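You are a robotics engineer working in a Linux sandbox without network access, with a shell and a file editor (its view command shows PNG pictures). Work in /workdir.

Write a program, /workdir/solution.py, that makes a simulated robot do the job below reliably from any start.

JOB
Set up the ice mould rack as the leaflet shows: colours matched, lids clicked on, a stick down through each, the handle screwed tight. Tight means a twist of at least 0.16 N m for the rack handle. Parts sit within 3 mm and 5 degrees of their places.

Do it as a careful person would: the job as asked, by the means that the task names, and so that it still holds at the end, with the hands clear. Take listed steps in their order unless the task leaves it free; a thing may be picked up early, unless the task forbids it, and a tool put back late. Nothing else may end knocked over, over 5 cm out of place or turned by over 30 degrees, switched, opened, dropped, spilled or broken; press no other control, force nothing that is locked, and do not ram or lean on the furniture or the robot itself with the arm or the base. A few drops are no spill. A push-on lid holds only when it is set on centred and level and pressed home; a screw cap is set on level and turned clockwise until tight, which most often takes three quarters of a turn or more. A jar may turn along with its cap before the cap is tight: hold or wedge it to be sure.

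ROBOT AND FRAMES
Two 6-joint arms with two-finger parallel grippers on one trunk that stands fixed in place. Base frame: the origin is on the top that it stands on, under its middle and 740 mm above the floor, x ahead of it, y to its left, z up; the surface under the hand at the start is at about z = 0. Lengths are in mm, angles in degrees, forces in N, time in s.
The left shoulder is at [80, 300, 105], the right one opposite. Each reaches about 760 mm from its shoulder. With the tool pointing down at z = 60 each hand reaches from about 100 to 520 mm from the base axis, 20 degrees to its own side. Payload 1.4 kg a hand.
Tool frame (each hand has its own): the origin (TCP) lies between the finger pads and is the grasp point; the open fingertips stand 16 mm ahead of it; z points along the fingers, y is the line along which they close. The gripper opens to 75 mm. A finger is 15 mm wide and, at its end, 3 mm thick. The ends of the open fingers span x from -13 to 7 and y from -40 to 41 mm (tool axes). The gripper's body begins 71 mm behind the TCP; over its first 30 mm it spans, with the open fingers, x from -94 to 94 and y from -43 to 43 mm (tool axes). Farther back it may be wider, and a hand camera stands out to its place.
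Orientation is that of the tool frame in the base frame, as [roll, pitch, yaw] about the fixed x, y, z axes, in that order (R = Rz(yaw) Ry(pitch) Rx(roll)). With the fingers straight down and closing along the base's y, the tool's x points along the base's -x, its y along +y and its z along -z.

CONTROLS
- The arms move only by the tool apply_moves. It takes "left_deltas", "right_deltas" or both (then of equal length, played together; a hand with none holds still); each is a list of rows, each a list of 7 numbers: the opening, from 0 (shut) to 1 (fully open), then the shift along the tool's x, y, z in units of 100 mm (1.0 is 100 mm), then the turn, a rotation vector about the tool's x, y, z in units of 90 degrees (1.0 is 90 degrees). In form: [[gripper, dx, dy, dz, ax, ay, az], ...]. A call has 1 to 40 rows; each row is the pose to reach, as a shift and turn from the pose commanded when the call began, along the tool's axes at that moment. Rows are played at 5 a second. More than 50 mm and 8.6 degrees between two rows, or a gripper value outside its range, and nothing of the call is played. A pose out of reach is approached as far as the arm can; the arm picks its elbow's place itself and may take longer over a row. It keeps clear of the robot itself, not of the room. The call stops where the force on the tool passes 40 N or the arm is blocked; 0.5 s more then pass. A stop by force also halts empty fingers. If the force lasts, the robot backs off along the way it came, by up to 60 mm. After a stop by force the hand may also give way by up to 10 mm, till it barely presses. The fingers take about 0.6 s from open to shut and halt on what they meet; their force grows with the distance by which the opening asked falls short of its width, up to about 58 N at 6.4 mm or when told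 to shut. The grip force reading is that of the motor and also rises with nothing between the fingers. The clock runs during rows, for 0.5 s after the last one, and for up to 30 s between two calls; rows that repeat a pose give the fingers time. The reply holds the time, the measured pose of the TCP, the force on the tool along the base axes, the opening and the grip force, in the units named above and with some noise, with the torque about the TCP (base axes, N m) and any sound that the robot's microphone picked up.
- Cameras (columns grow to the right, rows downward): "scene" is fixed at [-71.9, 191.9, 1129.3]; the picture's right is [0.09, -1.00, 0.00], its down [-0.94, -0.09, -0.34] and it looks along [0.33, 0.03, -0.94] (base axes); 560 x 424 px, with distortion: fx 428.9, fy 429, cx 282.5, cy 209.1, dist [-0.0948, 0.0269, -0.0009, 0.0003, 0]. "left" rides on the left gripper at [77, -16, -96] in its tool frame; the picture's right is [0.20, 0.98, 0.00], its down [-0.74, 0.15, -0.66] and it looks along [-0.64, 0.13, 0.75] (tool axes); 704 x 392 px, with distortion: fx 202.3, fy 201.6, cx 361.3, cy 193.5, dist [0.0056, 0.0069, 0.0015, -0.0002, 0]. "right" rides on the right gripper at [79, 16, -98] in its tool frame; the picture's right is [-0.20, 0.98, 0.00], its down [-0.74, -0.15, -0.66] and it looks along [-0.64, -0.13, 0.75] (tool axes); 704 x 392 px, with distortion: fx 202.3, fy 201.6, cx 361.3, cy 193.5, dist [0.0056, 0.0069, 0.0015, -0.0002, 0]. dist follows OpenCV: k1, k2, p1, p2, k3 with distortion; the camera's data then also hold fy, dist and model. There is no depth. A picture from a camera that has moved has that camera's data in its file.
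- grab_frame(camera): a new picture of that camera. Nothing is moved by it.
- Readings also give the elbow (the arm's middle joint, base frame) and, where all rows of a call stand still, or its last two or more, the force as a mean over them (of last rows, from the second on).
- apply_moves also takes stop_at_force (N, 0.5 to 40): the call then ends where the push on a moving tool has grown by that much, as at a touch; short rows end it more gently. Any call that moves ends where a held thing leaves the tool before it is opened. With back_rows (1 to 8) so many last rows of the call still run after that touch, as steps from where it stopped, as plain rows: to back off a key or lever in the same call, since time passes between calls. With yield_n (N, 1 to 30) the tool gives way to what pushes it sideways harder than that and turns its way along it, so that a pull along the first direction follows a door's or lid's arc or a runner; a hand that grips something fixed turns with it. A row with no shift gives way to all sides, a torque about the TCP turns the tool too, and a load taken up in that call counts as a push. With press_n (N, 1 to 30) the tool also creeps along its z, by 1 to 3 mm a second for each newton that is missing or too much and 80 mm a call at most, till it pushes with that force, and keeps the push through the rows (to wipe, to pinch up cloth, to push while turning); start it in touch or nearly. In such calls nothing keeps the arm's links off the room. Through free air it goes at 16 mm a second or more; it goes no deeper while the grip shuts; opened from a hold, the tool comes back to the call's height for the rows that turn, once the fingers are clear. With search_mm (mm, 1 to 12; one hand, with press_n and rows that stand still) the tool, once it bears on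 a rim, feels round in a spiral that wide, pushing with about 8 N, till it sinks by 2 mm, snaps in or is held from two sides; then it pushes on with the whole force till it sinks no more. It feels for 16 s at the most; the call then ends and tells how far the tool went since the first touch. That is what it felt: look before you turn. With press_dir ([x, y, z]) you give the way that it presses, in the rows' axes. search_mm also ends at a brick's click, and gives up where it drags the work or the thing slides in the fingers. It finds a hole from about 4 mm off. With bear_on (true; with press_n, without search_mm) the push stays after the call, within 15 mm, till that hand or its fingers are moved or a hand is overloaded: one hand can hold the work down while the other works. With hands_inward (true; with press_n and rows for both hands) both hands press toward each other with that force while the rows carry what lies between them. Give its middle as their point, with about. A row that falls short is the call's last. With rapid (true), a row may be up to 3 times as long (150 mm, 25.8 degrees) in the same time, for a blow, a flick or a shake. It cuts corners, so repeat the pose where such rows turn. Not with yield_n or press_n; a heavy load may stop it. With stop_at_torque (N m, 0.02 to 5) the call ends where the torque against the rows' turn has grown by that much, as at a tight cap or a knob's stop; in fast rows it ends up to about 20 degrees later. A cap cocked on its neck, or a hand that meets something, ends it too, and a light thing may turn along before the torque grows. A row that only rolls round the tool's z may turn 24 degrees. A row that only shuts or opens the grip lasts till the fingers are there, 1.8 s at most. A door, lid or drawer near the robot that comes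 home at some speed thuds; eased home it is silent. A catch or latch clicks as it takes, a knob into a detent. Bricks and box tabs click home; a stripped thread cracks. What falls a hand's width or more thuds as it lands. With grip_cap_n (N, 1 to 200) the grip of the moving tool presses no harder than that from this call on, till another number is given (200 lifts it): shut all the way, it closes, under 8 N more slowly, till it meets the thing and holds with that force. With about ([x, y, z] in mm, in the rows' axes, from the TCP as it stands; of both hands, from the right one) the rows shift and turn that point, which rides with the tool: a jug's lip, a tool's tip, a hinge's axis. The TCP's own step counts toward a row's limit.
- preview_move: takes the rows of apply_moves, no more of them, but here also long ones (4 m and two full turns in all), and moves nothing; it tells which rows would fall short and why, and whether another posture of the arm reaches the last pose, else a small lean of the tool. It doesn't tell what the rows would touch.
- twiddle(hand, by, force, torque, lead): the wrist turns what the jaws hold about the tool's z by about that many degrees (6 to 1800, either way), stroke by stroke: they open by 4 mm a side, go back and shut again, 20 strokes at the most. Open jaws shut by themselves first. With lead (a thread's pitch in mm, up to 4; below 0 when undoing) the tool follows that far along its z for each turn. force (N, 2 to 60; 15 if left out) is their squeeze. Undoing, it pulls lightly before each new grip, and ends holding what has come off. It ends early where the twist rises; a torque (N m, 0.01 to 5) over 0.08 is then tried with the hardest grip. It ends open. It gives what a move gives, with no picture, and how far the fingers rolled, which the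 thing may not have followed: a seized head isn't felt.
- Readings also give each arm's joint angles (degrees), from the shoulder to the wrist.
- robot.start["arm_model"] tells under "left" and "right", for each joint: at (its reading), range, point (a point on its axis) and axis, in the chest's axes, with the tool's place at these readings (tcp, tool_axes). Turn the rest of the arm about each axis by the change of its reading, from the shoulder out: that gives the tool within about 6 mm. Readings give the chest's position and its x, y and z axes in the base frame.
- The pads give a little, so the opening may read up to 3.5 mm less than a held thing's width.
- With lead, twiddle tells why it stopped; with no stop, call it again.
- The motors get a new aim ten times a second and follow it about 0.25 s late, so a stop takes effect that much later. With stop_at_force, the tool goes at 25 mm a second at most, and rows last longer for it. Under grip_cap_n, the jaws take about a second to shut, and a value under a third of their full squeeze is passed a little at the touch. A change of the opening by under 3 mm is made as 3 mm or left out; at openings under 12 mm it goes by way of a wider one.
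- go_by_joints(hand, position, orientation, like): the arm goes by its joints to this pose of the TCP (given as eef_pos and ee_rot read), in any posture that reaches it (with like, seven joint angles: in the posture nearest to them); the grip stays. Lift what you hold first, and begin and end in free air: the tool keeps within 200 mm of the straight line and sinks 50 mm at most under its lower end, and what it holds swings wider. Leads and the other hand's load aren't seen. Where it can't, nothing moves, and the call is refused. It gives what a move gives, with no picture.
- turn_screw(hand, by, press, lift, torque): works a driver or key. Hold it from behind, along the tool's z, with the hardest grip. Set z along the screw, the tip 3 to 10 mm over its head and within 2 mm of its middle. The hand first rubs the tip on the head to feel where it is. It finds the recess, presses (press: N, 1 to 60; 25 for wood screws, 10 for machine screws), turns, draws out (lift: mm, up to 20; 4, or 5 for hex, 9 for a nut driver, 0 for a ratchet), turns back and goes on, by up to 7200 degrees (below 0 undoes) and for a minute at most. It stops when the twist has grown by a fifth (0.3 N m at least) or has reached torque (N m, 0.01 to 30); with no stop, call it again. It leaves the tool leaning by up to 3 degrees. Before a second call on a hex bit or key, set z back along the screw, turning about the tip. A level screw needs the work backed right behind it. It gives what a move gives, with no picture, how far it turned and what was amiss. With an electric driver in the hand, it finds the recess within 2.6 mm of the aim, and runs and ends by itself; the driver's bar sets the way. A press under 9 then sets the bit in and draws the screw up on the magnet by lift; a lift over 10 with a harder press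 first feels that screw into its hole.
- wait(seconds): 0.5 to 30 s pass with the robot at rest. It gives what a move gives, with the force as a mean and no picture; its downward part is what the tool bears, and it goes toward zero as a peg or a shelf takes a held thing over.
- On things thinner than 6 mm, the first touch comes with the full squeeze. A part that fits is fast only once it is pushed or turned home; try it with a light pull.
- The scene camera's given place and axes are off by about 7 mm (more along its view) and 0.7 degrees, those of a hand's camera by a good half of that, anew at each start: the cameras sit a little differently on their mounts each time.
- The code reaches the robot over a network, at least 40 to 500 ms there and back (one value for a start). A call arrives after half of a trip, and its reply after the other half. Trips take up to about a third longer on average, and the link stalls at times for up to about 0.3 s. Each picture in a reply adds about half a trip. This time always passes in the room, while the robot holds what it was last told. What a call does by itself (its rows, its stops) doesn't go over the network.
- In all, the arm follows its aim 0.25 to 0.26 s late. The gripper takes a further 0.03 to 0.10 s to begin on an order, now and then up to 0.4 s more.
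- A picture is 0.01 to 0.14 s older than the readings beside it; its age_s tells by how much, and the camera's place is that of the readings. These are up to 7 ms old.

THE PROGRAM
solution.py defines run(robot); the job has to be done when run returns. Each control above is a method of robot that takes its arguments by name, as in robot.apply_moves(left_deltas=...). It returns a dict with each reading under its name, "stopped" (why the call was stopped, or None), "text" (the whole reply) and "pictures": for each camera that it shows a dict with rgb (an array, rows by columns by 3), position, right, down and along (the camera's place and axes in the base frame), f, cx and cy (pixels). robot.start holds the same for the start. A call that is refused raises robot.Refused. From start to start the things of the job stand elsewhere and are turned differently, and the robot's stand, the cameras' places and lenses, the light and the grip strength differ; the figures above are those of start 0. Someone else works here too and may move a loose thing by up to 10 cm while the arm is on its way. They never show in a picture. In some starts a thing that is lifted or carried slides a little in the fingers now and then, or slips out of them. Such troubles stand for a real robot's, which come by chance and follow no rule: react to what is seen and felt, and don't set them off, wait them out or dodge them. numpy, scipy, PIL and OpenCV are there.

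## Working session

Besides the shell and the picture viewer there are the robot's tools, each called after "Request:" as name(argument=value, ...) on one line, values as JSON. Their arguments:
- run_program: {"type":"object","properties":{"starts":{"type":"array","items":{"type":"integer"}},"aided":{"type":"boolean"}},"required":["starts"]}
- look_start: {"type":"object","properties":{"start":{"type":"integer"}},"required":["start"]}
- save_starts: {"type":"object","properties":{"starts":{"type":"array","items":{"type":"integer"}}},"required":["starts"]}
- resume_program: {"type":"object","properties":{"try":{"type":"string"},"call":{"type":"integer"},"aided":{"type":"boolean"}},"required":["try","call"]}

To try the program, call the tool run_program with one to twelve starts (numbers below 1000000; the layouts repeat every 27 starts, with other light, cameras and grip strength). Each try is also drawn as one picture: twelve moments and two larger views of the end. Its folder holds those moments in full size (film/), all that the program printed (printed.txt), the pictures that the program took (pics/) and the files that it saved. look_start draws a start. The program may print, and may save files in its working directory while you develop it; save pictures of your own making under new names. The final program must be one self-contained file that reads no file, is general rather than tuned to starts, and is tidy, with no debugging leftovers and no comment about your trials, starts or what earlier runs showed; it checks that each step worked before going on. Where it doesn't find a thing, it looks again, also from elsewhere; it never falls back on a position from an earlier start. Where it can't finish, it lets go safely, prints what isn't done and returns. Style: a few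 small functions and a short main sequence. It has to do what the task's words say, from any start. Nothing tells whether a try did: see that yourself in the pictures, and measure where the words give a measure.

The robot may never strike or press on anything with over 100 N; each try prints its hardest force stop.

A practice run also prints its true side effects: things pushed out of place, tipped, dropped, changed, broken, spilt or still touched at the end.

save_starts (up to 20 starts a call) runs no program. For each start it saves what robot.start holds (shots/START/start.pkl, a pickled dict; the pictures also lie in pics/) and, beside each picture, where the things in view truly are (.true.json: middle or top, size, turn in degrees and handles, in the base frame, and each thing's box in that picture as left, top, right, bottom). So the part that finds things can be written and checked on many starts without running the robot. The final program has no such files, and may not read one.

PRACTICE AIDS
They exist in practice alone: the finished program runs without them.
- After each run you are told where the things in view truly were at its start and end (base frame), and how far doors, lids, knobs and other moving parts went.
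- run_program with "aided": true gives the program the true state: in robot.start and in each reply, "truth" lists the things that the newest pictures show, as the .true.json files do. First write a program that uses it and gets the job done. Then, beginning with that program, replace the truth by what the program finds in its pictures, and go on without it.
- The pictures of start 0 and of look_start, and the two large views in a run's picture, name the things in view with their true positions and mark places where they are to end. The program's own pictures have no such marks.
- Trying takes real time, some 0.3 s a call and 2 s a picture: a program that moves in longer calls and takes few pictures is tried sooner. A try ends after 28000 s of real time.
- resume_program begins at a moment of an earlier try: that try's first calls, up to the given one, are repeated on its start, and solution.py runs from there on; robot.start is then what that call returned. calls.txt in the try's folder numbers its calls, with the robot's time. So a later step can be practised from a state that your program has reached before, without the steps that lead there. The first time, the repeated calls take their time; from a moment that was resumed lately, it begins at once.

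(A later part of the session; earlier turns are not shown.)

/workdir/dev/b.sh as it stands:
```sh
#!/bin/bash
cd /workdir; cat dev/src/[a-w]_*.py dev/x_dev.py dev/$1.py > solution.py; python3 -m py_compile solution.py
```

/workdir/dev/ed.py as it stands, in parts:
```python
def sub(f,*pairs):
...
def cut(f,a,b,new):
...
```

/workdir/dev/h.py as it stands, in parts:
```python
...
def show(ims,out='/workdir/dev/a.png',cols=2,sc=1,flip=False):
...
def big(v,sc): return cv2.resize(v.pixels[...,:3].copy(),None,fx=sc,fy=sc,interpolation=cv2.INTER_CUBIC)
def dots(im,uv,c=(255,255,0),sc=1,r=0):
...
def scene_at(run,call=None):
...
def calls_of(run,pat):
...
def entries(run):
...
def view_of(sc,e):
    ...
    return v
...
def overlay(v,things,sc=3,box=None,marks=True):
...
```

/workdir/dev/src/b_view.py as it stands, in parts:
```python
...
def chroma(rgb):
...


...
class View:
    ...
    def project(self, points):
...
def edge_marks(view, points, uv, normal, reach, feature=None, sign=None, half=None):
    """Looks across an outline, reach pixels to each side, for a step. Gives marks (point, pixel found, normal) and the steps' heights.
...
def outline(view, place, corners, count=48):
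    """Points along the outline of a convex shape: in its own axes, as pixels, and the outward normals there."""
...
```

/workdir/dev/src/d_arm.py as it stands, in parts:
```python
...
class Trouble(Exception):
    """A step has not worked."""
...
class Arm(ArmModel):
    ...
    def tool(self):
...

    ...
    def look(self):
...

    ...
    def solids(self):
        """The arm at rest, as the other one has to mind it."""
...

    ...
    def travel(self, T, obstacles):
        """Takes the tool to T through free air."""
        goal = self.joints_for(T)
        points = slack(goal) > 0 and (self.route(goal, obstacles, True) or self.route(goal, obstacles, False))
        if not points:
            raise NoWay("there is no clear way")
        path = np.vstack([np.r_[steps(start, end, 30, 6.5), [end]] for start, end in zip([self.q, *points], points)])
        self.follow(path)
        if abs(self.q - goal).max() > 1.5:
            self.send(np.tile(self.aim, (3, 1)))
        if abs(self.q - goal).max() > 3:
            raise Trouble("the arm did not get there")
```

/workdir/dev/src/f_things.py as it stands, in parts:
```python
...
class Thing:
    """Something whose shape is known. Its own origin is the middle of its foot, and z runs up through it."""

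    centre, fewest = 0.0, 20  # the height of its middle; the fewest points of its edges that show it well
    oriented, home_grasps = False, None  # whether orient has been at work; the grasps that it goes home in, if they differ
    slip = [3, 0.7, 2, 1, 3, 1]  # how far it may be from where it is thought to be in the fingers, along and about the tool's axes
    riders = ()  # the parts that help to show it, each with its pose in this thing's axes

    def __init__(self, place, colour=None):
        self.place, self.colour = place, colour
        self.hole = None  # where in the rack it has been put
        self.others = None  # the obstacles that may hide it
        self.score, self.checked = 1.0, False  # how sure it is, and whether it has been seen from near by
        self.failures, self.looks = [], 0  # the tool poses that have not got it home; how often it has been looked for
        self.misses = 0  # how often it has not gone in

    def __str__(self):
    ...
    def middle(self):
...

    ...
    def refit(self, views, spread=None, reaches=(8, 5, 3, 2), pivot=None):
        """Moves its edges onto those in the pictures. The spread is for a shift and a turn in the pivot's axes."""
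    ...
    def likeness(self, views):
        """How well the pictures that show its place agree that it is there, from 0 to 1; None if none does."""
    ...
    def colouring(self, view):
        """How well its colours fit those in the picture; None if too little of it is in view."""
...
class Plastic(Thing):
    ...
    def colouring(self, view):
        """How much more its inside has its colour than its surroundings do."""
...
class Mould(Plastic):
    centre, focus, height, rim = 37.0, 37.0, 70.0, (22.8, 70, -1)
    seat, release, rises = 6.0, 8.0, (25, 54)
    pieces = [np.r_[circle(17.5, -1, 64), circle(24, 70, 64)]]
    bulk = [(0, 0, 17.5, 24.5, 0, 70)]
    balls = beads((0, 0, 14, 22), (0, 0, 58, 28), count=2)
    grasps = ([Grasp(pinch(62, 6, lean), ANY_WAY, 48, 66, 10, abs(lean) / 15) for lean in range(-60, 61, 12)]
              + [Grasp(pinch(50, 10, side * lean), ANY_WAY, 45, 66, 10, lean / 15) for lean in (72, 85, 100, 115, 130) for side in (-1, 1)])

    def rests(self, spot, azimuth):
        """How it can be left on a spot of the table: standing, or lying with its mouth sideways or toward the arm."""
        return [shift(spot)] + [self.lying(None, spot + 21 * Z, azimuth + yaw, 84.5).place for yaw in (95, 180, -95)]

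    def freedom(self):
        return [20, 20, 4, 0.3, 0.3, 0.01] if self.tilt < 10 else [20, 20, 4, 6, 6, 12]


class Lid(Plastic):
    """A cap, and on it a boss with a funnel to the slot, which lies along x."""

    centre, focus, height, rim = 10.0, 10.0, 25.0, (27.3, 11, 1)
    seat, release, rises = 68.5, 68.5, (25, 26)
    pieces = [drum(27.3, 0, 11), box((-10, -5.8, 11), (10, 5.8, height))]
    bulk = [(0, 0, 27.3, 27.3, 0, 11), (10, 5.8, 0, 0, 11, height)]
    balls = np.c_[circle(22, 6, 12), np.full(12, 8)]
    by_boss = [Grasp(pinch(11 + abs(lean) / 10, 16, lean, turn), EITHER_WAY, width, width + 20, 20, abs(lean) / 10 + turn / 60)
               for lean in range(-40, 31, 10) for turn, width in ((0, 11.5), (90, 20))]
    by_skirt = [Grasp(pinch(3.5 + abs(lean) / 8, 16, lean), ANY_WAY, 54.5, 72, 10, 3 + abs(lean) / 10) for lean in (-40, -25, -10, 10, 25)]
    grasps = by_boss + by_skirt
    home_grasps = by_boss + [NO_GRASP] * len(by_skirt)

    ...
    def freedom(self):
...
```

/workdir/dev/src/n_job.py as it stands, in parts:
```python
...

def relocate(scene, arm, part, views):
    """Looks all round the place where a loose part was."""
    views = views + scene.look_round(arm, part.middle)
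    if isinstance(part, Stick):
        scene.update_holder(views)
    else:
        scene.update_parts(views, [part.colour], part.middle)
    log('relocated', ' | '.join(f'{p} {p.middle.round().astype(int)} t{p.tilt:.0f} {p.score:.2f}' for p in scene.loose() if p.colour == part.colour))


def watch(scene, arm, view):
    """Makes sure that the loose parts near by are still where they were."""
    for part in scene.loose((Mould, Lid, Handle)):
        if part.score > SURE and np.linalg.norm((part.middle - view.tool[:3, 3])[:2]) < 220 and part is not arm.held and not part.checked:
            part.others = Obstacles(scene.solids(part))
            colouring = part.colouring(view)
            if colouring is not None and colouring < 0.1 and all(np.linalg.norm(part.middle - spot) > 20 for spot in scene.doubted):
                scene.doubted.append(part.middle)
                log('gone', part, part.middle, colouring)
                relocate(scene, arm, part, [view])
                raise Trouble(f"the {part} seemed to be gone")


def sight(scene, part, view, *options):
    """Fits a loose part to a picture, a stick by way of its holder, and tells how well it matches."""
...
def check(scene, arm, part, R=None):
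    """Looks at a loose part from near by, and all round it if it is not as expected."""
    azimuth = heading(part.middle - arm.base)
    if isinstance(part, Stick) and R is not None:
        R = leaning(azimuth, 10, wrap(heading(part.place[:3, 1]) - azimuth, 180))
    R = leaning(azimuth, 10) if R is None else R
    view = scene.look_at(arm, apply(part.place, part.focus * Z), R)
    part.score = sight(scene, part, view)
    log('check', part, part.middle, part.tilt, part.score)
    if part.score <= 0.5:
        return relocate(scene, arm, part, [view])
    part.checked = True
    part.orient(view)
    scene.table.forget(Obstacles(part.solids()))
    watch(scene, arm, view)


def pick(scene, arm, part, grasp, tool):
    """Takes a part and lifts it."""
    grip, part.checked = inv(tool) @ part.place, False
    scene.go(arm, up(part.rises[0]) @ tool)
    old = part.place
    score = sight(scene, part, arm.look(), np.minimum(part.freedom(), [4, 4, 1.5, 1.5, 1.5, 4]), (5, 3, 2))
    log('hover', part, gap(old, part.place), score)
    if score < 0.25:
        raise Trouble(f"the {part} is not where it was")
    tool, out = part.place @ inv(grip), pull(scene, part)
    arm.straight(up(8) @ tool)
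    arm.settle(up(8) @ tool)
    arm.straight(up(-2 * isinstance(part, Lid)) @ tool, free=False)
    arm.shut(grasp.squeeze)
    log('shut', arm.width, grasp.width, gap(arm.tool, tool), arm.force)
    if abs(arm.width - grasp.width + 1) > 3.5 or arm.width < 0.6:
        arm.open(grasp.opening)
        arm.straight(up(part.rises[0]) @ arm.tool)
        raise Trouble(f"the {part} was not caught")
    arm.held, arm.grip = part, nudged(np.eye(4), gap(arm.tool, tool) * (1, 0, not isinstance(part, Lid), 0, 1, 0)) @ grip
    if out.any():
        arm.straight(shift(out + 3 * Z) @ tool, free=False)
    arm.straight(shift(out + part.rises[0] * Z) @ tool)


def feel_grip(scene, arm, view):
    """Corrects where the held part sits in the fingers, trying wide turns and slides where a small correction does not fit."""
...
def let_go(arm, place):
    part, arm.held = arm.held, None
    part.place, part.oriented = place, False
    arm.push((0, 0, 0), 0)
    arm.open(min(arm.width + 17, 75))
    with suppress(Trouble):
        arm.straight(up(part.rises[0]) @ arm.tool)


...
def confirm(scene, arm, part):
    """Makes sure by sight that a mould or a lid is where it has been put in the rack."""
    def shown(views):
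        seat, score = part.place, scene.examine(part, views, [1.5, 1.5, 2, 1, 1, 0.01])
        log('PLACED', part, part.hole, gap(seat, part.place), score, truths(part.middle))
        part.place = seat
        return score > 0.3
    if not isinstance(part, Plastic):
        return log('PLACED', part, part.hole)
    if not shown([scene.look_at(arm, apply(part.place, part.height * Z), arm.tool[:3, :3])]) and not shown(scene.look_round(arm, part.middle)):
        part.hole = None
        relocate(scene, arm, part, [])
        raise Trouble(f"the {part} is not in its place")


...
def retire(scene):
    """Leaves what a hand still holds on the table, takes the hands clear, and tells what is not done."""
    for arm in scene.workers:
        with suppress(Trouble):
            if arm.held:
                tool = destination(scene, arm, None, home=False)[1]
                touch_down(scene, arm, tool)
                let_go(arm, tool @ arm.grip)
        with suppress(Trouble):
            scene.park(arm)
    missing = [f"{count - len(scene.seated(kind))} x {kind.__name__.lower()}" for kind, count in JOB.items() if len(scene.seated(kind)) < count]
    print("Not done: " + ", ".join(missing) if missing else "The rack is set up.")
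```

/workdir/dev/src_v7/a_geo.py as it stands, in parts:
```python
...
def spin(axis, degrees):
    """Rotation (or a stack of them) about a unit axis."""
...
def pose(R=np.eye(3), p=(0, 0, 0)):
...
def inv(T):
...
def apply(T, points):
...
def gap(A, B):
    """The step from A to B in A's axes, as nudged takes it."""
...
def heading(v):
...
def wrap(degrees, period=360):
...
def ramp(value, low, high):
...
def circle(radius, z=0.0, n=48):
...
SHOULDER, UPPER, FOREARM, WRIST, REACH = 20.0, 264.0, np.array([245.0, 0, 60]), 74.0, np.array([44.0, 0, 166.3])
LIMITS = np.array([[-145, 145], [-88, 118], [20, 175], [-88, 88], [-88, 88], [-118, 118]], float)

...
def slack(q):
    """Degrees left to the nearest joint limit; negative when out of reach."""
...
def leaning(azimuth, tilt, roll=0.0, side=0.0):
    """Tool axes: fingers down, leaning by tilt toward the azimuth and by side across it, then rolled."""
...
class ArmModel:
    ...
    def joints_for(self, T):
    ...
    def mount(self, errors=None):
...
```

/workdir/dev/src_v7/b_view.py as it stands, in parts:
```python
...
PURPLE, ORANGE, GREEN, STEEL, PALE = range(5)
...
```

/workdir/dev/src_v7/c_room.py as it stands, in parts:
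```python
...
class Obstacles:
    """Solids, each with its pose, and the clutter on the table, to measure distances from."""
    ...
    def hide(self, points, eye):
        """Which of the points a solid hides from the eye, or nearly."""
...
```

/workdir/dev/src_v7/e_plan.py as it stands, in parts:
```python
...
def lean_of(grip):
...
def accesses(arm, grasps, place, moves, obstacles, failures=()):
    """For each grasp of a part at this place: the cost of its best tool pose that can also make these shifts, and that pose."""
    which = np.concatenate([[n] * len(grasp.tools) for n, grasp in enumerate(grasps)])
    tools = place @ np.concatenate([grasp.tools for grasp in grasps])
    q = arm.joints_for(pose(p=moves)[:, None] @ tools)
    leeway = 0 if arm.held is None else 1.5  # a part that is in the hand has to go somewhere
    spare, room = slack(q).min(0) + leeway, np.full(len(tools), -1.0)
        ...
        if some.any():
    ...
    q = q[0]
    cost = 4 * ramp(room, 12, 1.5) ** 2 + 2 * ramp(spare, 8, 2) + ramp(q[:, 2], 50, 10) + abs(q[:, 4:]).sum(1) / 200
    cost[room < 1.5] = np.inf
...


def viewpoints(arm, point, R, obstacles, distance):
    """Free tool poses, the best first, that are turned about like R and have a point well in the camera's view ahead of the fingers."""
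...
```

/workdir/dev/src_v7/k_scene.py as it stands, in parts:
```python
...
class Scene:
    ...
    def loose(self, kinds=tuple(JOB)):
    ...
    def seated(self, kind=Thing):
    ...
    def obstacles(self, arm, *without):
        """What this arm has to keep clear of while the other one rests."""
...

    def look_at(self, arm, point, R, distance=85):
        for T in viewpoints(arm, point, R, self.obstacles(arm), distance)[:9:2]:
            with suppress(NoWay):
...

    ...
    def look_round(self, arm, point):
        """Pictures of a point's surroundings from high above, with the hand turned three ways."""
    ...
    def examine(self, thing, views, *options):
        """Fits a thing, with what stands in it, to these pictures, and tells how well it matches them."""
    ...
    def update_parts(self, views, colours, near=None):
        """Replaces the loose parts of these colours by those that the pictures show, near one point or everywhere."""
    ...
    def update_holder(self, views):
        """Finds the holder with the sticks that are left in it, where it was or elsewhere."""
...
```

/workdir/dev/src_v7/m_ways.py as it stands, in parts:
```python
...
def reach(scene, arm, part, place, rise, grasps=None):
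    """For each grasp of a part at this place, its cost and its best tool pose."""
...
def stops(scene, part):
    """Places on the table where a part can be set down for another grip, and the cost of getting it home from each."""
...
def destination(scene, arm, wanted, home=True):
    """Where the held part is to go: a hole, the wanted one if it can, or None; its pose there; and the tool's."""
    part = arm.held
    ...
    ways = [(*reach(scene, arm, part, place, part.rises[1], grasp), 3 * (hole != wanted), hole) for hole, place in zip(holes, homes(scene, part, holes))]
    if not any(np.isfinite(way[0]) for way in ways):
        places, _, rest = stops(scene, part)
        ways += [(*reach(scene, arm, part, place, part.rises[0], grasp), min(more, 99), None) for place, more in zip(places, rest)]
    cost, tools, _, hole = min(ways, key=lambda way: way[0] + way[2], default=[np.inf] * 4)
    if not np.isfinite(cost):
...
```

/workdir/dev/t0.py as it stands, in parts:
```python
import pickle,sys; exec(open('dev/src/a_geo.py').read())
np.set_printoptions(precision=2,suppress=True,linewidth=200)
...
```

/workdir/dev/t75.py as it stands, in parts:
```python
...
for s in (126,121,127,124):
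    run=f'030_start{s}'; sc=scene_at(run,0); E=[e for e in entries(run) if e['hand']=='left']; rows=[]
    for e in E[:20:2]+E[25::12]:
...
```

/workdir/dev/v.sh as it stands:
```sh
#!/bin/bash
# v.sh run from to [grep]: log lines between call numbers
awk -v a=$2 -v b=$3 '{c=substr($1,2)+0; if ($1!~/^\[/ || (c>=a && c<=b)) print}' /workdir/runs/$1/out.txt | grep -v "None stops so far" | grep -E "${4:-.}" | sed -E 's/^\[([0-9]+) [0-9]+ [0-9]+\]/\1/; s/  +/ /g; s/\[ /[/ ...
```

```bash
cd /workdir/dev; W=200 ./v.sh 030_start125 489 500 | head -12; python3 - <<'EOF'
from h import *
for run in ('030_start125',):
    for e in entries(run):
        if 480<e['call']<500: print(e['call'],e['q'].round())
for run in ('030_start122','030_start128','030_start129'):
    print(run,calls_of(run,'did not get there'))
EOF
W=170 ./v.sh 030_start122 60 260 | grep -v "rack\|in hand\|truly\|hover" | head -50
```

```text
489 check green lid [514.7 -0.6 4.2] 0.74 0.86
489 choose green lid [514.7 -0.7 4.4] 0.72 right 1 5
491 hover green lid [-0.2 -1. 1.5 0.6 1.3 0.7] 0.89
498 shut 18.60 20 [0.1 1.1 1.1 -0.3 0.5 0. ] [4.2 2.2 0.3]
481 [-33.  -2.  97.  78.  -4. -90.]
484 [ 39.  51.  40.  69.  -3. -54.]
486 [ 26.  65.  24.  77.  35. -68.]
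489 [ 40.  47.  50.  65.  -4. -61.]
491 [ 26.  60.  34.  70.  34. -67.]
030_start122 [129, 147]
030_start128 [500, 505]
030_start129 [682, 685]
78 left [0. 0.2 0.7 4. -0.5 2. 0. -0. 0.1 -1.4 -4. 0.3 0.3 -0.2 -0. ]
78 right [-0.6 0.7 0.1 2.5 0.5 0.3 -3.9 -2.2 -1.8 -3. -0.6 -1.8 -0.2 0.2 0.1]
78 green lid [120 -140 11] t1 0.98 | purple lid [472 -245 5] t1 0.98 | purple lid [320 -166 16] t1 0.97 | green lid [246 -120 17] t0 0.91 | orange mould [90 482 42] t1 0.
78 leaflet [217.9 0.6 -1.8]
78 choose purple mould [323.4 362.9 45. ] 0.33 left 5 0
81 check purple mould [323.3 363.3 45.3] 0.54 0.69
81 choose purple mould [323.3 363.3 45.3] 0.54 left 5 0
88 shut 46.40 48 [-1.8 0.6 0.4 -0.2 -0.4 0.1] [0.7 0. 1.4]
91 deliver purple mould 0 [-26.4 11.7 101.3 62.6 0.2 4.2]
98 lowered [-0.7 -0.1 47.9] [2. -1.3 1.1] [1.1 -1.2 1.4]
103 PLACED purple mould 0 [1.6 -1.1 0.2 -0.5 1. 0. ] 1.00 mould [331, 179, 41] y-135 t0
103 choose orange mould [90.2 482. 42.1] 0.91 left 5 2
105 check orange mould [90.6 482.3 41.6] 1.05 0.99
105 choose orange mould [90.6 482.3 41.6] 1.05 left 5 2
112 shut 46.40 48 [-0.3 -0.9 -0.8 -0.1 -0.4 0.2] [0.6 0.4 1.8]
115 deliver orange mould 2 [-38.3 21.2 89.3 65.1 0.2 3.5]
122 lowered [0.5 0.2 47.8] [0.8 -0.4 0.3] [1. -1.1 1.3]
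127 PLACED orange mould 2 [-0.3 0.6 -0.4 -1. -0.6 0. ] 1.00 mould [334, 105, 41] y-153 t0
127 choose purple mould [540.9 399.1 32.9] 0.56 left 4 1
129 TROUBLE the arm did not get there
129 choose purple mould [540.9 399.1 32.9] 0.56 left 4 1
132 check purple mould [533.6 410.4 31.9] 0.59 0.12
139 relocated purple lid [472 -245 5] t1 0.98 | purple lid [320 -166 16] t1 0.97 | purple mould [638 -212 19] t85 0.50 | purple mould [620 -275 24] t93 0.47 | purple moul
139 choose purple mould [537. 405.6 39.6] 0.94 left 4 1
141 check purple mould [541.9 404.9 34.2] 1.05 0.80
141 choose purple mould [541.9 404.9 34.2] 1.05 left 4 1
143 TROUBLE the purple mould is not where it was
143 choose purple mould [539.4 406.1 33.2] 0.98 left 4 1
145 check purple mould [542.6 404.9 34.1] 1.26 0.84
145 choose purple mould [542.6 404.9 34.1] 1.26 left 4 1
147 TROUBLE the arm did not get there
147 choose purple mould [542.6 404.9 34.1] 1.26 left 4 1
149 check purple mould [541.4 407.7 36.2] 1.11 0.86
149 choose purple mould [541.4 407.7 36.2] 1.11 left 4 1
161 shut 46.50 48 [-0.1 0.5 2.3 -0.2 0.3 -0. ] [-2.3 -1.1 -1.7]
164 deliver purple mould 1 [-38.4 -17.1 127.8 52.5 -0.3 3.5]
174 lowered [0.6 -0.5 49.8] [1.2 0.2 1.5] [0.7 0.3 -0.3]
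179 PLACED purple mould 1 [0.1 0.5 1.4 -0.8 -0.1 0. ] 1.00 mould [239, 178, 41] y-143 t0
179 TROUBLE there is no place to look from
181 check green mould [383.2 170.5 19.7] 90.56 0.89
183 check orange mould [150.1 440.2 25.4] 81.91 0.66
183 choose orange mould [150.1 440.2 25.4] 81.91 left 8 3
190 shut 47.50 48 [-0.6 1.8 -1.3 -0.3 0.2 0.2] [0.8 -1.2 -0.1]
193 deliver orange mould 3 [-79.9 11.4 114.8 65.3 32.6 58.7]
199 lowered [0.2 0. 48.2] [21.2 4.4 32.9] [0.8 -1.4 12. ]
200 TROUBLE the orange mould did not go in
201 recover 47.90 47.90
203 deliver orange mould 3 [-80.5 12.4 114.6 65.5 33.9 57.4]
207 >> apply_moves stopped in row 7 (left hand): the held thing left the tool; the commanded pose is now the measured one stopped in row 7 (left hand): the held thing lef
207 TROUBLE stopped in row 7 (left hand): the held thing left the tool; the commanded pose is now the measured one
```

```bash
cd /workdir/dev; cat > /tmp/e.py <<'EOF'
from ed import *
sub('a_geo.py',('[-88, 118], [20, 175]','[-88, 118], [30, 175]'))
sub('d_arm.py',('''        if abs(self.q - goal).max() > 3:
''','''        if abs(gap(self.tool, T) / np.repeat([20, 5], 3)).max() > 1:
'''))
sub('e_plan.py',('ramp(q[:, 2], 50, 10) + abs','ramp(q[:, 2], 60, 30) + abs'))
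cut('e_plan.py','def viewpoints(',None,'''def viewpoints(arm, point, R, obstacles, distance, part=None):
    """Free tool poses, the best first, that are turned about like R and have a point well in the camera's view, and a part there unhidden."""
    azimuth = heading(point - arm.base)
    roll = np.clip(wrap(heading(R[:, 1]) - azimuth - 90), -105, 105)
    turns = np.array([spin(spin(Z, azimuth) @ Y, -lean) @ R for lean in (0, 10, 20)]
                     + [leaning(azimuth, tilt, one) for one in (roll, roll / 2, 0, 80, -80) for tilt in (0, 10, 20, 30, 40, 50)])
    tools = np.concatenate([pose(turns, point - turns @ (0.15 * ahead, 0, ahead)) for ahead in (distance, 0.75 * distance, 1.5 * distance)])
    q = arm.joints_for(tools)
    room = arm.room(q, obstacles, max(arm.opening, arm.width), arm.carried)
    cost = 8 * ramp(room, 16, 0) + 3 * ramp(tools[:, 2, 3], 100, 60) + 8 * (slack(q) < 3) + np.add.outer(range(3), np.arange(len(turns)) / 20).ravel()
    tools, cost = tools[cost < 8], cost[cost < 8]
    if part is not None:
        corners = apply(part.place, part.pieces[0][::5])
        cost += [6 * part.others.hide(corners, eye).mean() for eye in (tools @ arm.mount())[:, :3, 3]]
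    return tools[np.argsort(cost)]
''')
sub('k_scene.py',('''    def look_at(self, arm, point, R, distance=85):
        for T in viewpoints(arm, point, R, self.obstacles(arm), distance)[:9:2]:''','''    def look_at(self, arm, point, R, distance=85, part=None):
        if part is not None:
            part.others = Obstacles(self.solids(part))
        for T in viewpoints(arm, point, R, self.obstacles(arm), distance, part)[:9:2]:'''))
cut('n_job.py','def relocate(','def watch(','''def relocate(scene, part, views):
    """Finds the things anew that lie round the place where a loose part was."""
    if isinstance(part, Stick):
        scene.update_holder(views)
    else:
        scene.update_parts(views, [part.colour], part.middle)
    log('relocated', ' | '.join(f'{p} {p.middle.round().astype(int)} t{p.tilt:.0f} {p.score:.2f}' for p in scene.loose() if p.colour == part.colour))


''')
sub('n_job.py',('relocate(scene, arm, part, [view])\n                raise','relocate(scene, part, [view] + scene.look_round(arm, part.middle))\n                raise'),
('''    view = scene.look_at(arm, apply(part.place, part.focus * Z), R)
    part.score = sight(scene, part, view)
    log('check', part, part.middle, part.tilt, part.score)
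    if part.score <= 0.5:
        return relocate(scene, arm, part, [view])
''','''    view, before = scene.look_at(arm, apply(part.place, part.focus * Z), R, part=part), part.place
    part.score = sight(scene, part, view)
    log('check', part, part.middle, part.tilt, part.score)
    if part.score <= 0.5:
        part.place, views = before, [view] + scene.look_round(arm, part.middle)
        part.score = 0 if isinstance(part, Stick) else scene.examine(part, views)
        log('check again', part, part.middle, part.tilt, part.score)
        if part.score <= 0.65:
            return relocate(scene, part, views)
        view = max(views, key=part.agreement)
'''),
('''    old = part.place
    score = sight(scene, part, arm.look(), np.minimum(part.freedom(), [4, 4, 1.5, 1.5, 1.5, 4]), (5, 3, 2))
    log('hover', part, gap(old, part.place), score)
    if score < 0.25:
        raise Trouble(f"the {part} is not where it was")
''','''    view, before = arm.look(), part.place
    score = sight(scene, part, view, np.minimum(part.freedom(), [4, 4, 1.5, 1.5, 1.5, 4]), (5, 3, 2))
    log('hover', part, gap(before, part.place), score)
    if score < 0.25:
        part.place = before
        if part.colouring(view) is not None:
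            raise Trouble(f"the {part} is not where it was")
'''),
('''    if abs(arm.width - grasp.width + 1) > 3.5 or arm.width < 0.6:
''','''    if isinstance(part, Lid) and abs(arm.width + grasp.width - 30.5) < 3.5:
        grip = grip @ pose(spin(Z, 90))
    elif abs(arm.width - grasp.width + 1) > 3.5 or arm.width < 0.6:
'''),
('''    if not shown([scene.look_at(arm, apply(part.place, part.height * Z), arm.tool[:3, :3])]) and not shown(scene.look_round(arm, part.middle)):
        part.hole = None
        relocate(scene, arm, part, [])
''','''    if not shown([scene.look_at(arm, apply(part.place, part.height * Z), arm.tool[:3, :3])]) and not shown(views := scene.look_round(arm, part.middle)):
        part.hole = None
        relocate(scene, part, views)
'''),('        return score > 0.3\n','        return score > 0.5\n'))
EOF
PYTHONPATH=. python3 /tmp/e.py; grep -h "PLACED" ../runs/030*/out.txt ../runs/026*/out.txt | grep -v "stick\|handle" | sed -E 's/.*PLACED [a-z]+ ([a-z]+) [0-9] \[.*\] ([0-9.]+) .*/\1 \2/' | awk '{printf "%s %.1f\n",$1,int($2*10)/10}' | sort | uniq -c | tr '\n' ';'; cat > t77.py <<'EOF'
from h import *
run='030_start122'; ims=[]
for c in (193,195,203,205):
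    e=[e for e in entries(run) if e['call']<=c][-1]; sc=scene_at(run,c); v=view_of(sc,e); a=v.arm; a.held=v.part; a.grip=v.grip; p=v.part
    sc.things=[t for t in sc.things if not (type(t) is Mould and t.colour==ORANGE and t.hole is None)]
    log=print
    import h; h.log=print
    feel_grip(sc,a,v); print(e['call'],lean_of(v.grip),lean_of(a.grip)); ims.append(overlay(v,[p],2,(p.middle,200,200)))
show(ims,cols=4,sc=.85)
EOF
python3 t77.py
```

```text
      1 [100 179.0;      1 [102 190.0;      1 [102 216.0;      1 [103 173.0;      1 [108 235.0;      1 [118 224.0;      1 [120 224.0;      1 [121 247.0;      1 [122 206.0;      1 [122 264.0;      1 [123 216.0;      1 [123 251.0;      1 [125 227.0;      1 [126 205.0;      1 [128 252.0;      1 [129 268.0;      1 [141 230.0;      1 [141 279.0;      1 [142 254.0;      1 [142 300.0;      1 [143 282.0;      1 [144 253.0;      1 [144 264.0;      1 [146 229.0;      1 [146 254.0;      1 [150 300.0;      1 [152 288.0;      1 [162 315.0;      1 [163 258.0;      1 [164 318.0;      1 [165 279.0;      1 [165 287.0;      1 [166 282.0;      1 [166 297.0;      1 [168 256.0;      1 [169 361.0;      1 [171 334.0;      1 [172 316.0;      1 [184 304.0;      1 [184 352.0;      1 [186 285.0;      1 [188 320.0;      1 [188 330.0;      1 [189 363.0;      1 [189 395.0;      1 [192 289.0;      1 [193 368.0;      1 [195 346.0;      1 [200 344.0;      1 [209 372.0;      1 [211 363.0;      1 [212 403.0;      1 [218 379.0;      1 [220 325.0;      1 [225 341.0;      1 [226 430.0;      1 [226 435.0;      1 [232 408.0;      1 [232 479.0;      1 [237 442.0;      1 [241 418.0;      1 [245 353.0;      1 [250 423.0;      1 [252 477.0;      1 [260 391.0;      1 [263 461.0;      1 [268 505.0;      1 [272 454.0;      1 [272 555.0;      1 [274 512.0;      1 [280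 393.0;      1 [285 425.0;      1 [292 544.0;      1 [298 552.0;      1 [299 490.0;      1 [302 518.0;      1 [311 598.0;      1 [316 474.0;      1 [332 545.0;      1 [333 566.0;      1 [340 637.0;      1 [344 511.0;      1 [368 633.0;      1 [373 546.0;      1 [383 698.0;      1 [391 663.0;      1 [415 621.0;      1 [424 709.0;      1 [441 812.0;      1 [464 789.0;      1 [488 879.0;      1 [501 848.0;      1 [526 880.0;      1 [589 977.0;      1 [612 1007.0;      1 [626 1120.0;      1 [685 1125.0;      1 [687 1223.0;      1 [744 1313.0;      1 [99 178.0;      1 [99 194.0;      1 [99 196.0;      1 [99 211.0;      4 lid 0.7;     47 lid 0.8;     13 lid 0.9;      1 mould 0.4;     16 mould 0.9;     53 mould 1.0;in hand [-2.37 -1.19  5.44  0.23  0.6   0.03] 1.0
193 35.82955482093478 35.23246043455081
in hand [-0.08  0.01 -2.77  0.05 -0.59  0.04] 0.9689914490452038
195 35.6542310539714 36.24128551458711
in hand [ 0.08 -0.37  0.25  0.13 -1.08  0.03] 0.5947832134954838
203 36.28416059333334 37.36301310445181
in hand [-0.49  0.2  -1.46 -0.07 -0.57 -0.01] 0.6221684585369579
205 37.20311763341721 37.76833691146992
```

View /workdir/dev/a.png

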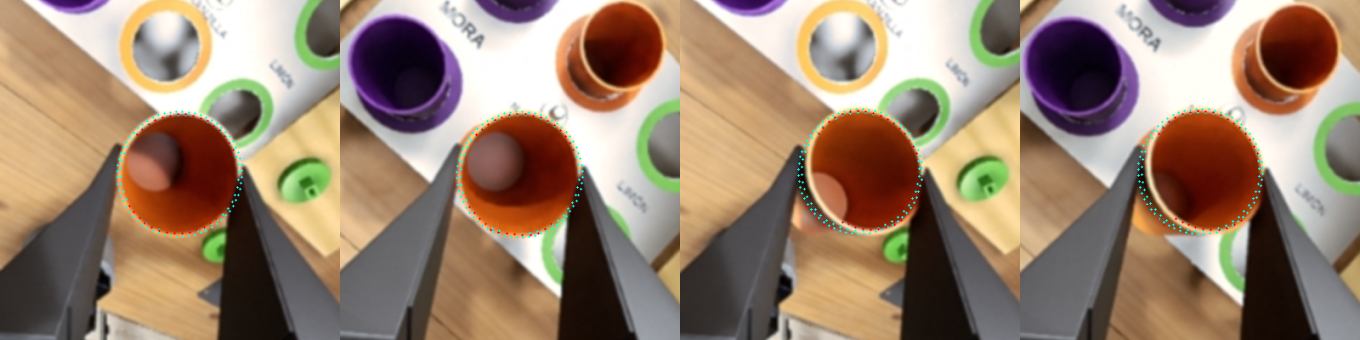

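```bash
cd /workdir/dev; cat > t78.py <<'EOF'
from h import *
ims=[]
for s in range(120,132):
    run=f'030_start{s}'; E=[e for e in entries(run) if e['held'] and e['held'][0]=='Mould' and 15<lean_of(e['held'][2])<70]
    if not E: continue
    sc=scene_at(run,E[0]['call'])
    for e in E[1::2][:3]:
        v=view_of(sc,e); p=v.part; p.refit([v],p.slip,(8,5,3,2),v.tool); im=big(v,2); dots(im,v.project(apply(p.place,circle(16,2,24))),(0,255,255),2,1); dots(im,v.project(apply(p.place,circle(22.8,70,24))),(255,255,0),2,1)
        im=np.ascontiguousarray(im[220:480,600:860]); cv2.putText(im,'%d %d l%.0f'%(s,e['call'],lean_of(v.grip)),(5,20),0,.6,(0,0,255),2); ims.append(im)
show(ims[:15],cols=5,sc=1)
EOF
python3 t78.py; grep -h "\] choose .* mould" ../runs/030*/out.txt | awk '{print $(NF-1)}' | sort -n | uniq -c | tr '\n' ';'
```

```text
      2 0;     10 1;      1 2;      7 3;     14 4;    108 5;      4 8;      4 9;      1 11;      1 13;      2 15;      6 17;
```

View /workdir/dev/a.png

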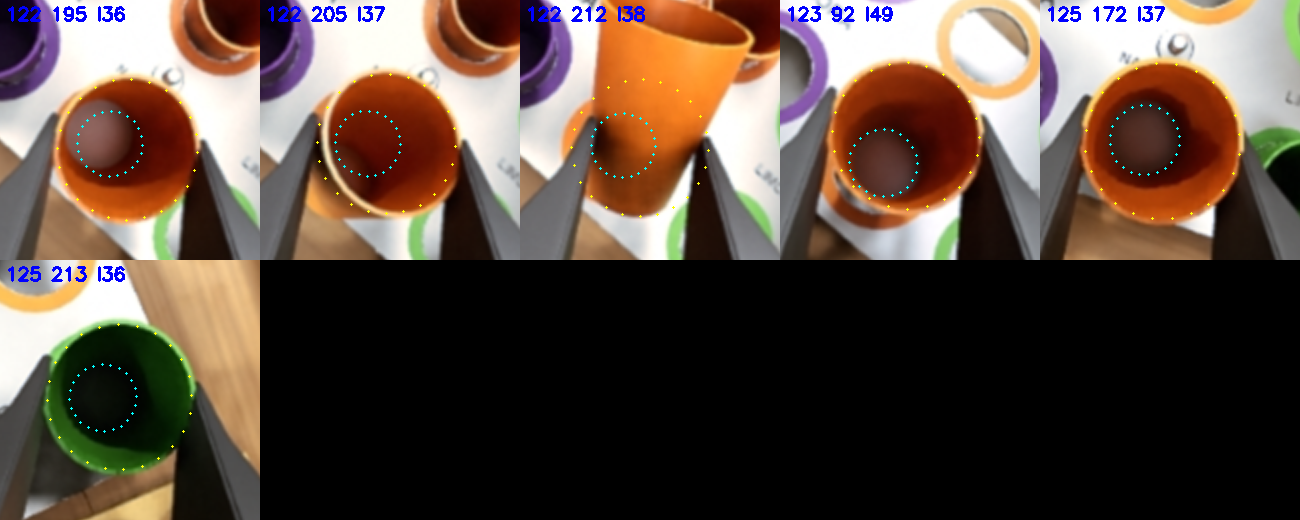

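```bash
cd /workdir/dev; cat > /tmp/e.py <<'EOF'
from ed import *
sub('f_things.py',('''        return [20, 20, 4, 0.3, 0.3, 0.01] if self.tilt < 10 else [20, 20, 4, 6, 6, 12]
''','''        return [20, 20, 4, 0.3, 0.3, 0.01] if self.tilt < 10 else [20, 20, 4, 6, 6, 12]

    def edges(self, view, place, reach):
        """Seen straight into its mouth, its floor is all that shows how it leans."""
        yield from super().edges(view, place, reach)
        eye = apply(inv(place), view.eye)
        if self.hole is None and np.hypot(*eye[:2]) < 0.25 * eye[2] and eye[2] < 230:
            points, uv, normal = outline(view, place, circle(16, 2, 64), 32)
            marks, step = edge_marks(view, points, uv, normal, reach, lambda rgb: 150 * chroma(rgb) / (rgb.max(-1) + 15), -1)
            clear = np.hypot(*(points + (eye - points) * self.height / eye[2])[:, :2].T) < 20
            yield marks, np.where(clear & (step > 9), step, np.nan)
'''),
('''    seat, release, rises = 6.0, 8.0, (25, 54)
''','''    seat, release, rises = 6.0, 8.0, (25, 54)
    slip, patience = [3, 0.7, 2, 1.5, 3, 1.5], 1
'''),
('''    seat, release, rises = 68.5, 68.5, (25, 26)
''','''    seat, release, rises, patience = 68.5, 68.5, (25, 26), 3
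'''),
('''    riders = ()  # the parts''','''    patience = np.inf  # how often it may miss its place before it is set down for a new grip
    riders = ()  # the parts'''),
('''        self.misses = 0  # how often it has not gone in
''','''        self.misses = 0  # how often it has not gone in since it was taken
'''))
sub('m_ways.py',('''    if not any(np.isfinite(way[0]) for way in ways):
        places, _, rest = stops(scene, part)
        ways += [(*reach(scene, arm, part, place, part.rises[0], grasp), min(more, 99), None) for place, more in zip(places, rest)]
''','''    if part.misses >= part.patience or not any(np.isfinite(way[0]) for way in ways):
        places, _, rest = stops(scene, part)
        ways += [(*reach(scene, arm, part, place, part.rises[0], grasp), min(more, 99) - 50, None) for place, more in zip(places, rest)]
'''),('''    """Where the held part is to go: a hole, the wanted one if it can, or None; its pose there; and the tool's."""''','''    """Where the held part is to go: a hole, the wanted one if it can, or None for the table; and the tool's pose there."""'''))
sub('n_job.py',("    part.place, part.oriented = place, False\n","    part.place, part.oriented, part.misses = place, False, 0\n"),
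('''    print("Not done: " + ", ".join(missing) if missing''','''    missing += ["tightening the handle" for handle in scene.seated(Handle).values() if not handle.tight]
    print("Not done: " + ", ".join(missing) if missing'''))
EOF
PYTHONPATH=. python3 /tmp/e.py; python3 - <<'EOF'
from h import *
for s in range(120,132):
    run=f'030_start{s}'; E=[e for e in entries(run) if e['held'] and e['held'][0]=='Mould' and 15<lean_of(e['held'][2])<70]
    if not E: continue
    sc=scene_at(run,E[0]['call'])
    for e in E[:4]:
        v=view_of(sc,e); p=v.part; p.refit([v],p.slip,(8,5,3,2),v.tool); print(s,e['call'],gap(v.tool@v.grip,p.place),'%.2f'%p.likeness([v]))
EOF
```

```text
122 193 [ 0.8   8.58 -4.72  5.85 -0.14  0.35] 0.94
122 195 [-1.14  5.87  3.28  5.34 -0.49  0.06] 0.95
122 203 [-1.33  0.22 -0.19 -0.15  1.08  0.11] 0.60
122 205 [-1.69 -1.1   0.67 -0.34  0.49 -0.09] 0.62
123 90 [-0.5  -2.25 -0.2  -1.28 -0.99 -0.04] 0.89
123 92 [ 0.12 -2.03  0.5  -0.84 -1.38 -0.06] 0.79
125 170 [-1.19  1.19  2.22  0.13  0.04 -0.01] 0.96
125 172 [-0.36  0.54  1.59 -0.26 -0.76 -0.01] 0.97
125 211 [-0.68 -0.91 -2.23 -0.98  1.34 -0.11] 0.49
125 213 [-1.65 -1.44 -2.12 -0.76  0.72 -0.3 ] 0.85
```

```bash
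cd /workdir/dev; ./b.sh e20; python3 -m pyflakes ../solution.py 2>/dev/null | head
```

```text
(no output)
```

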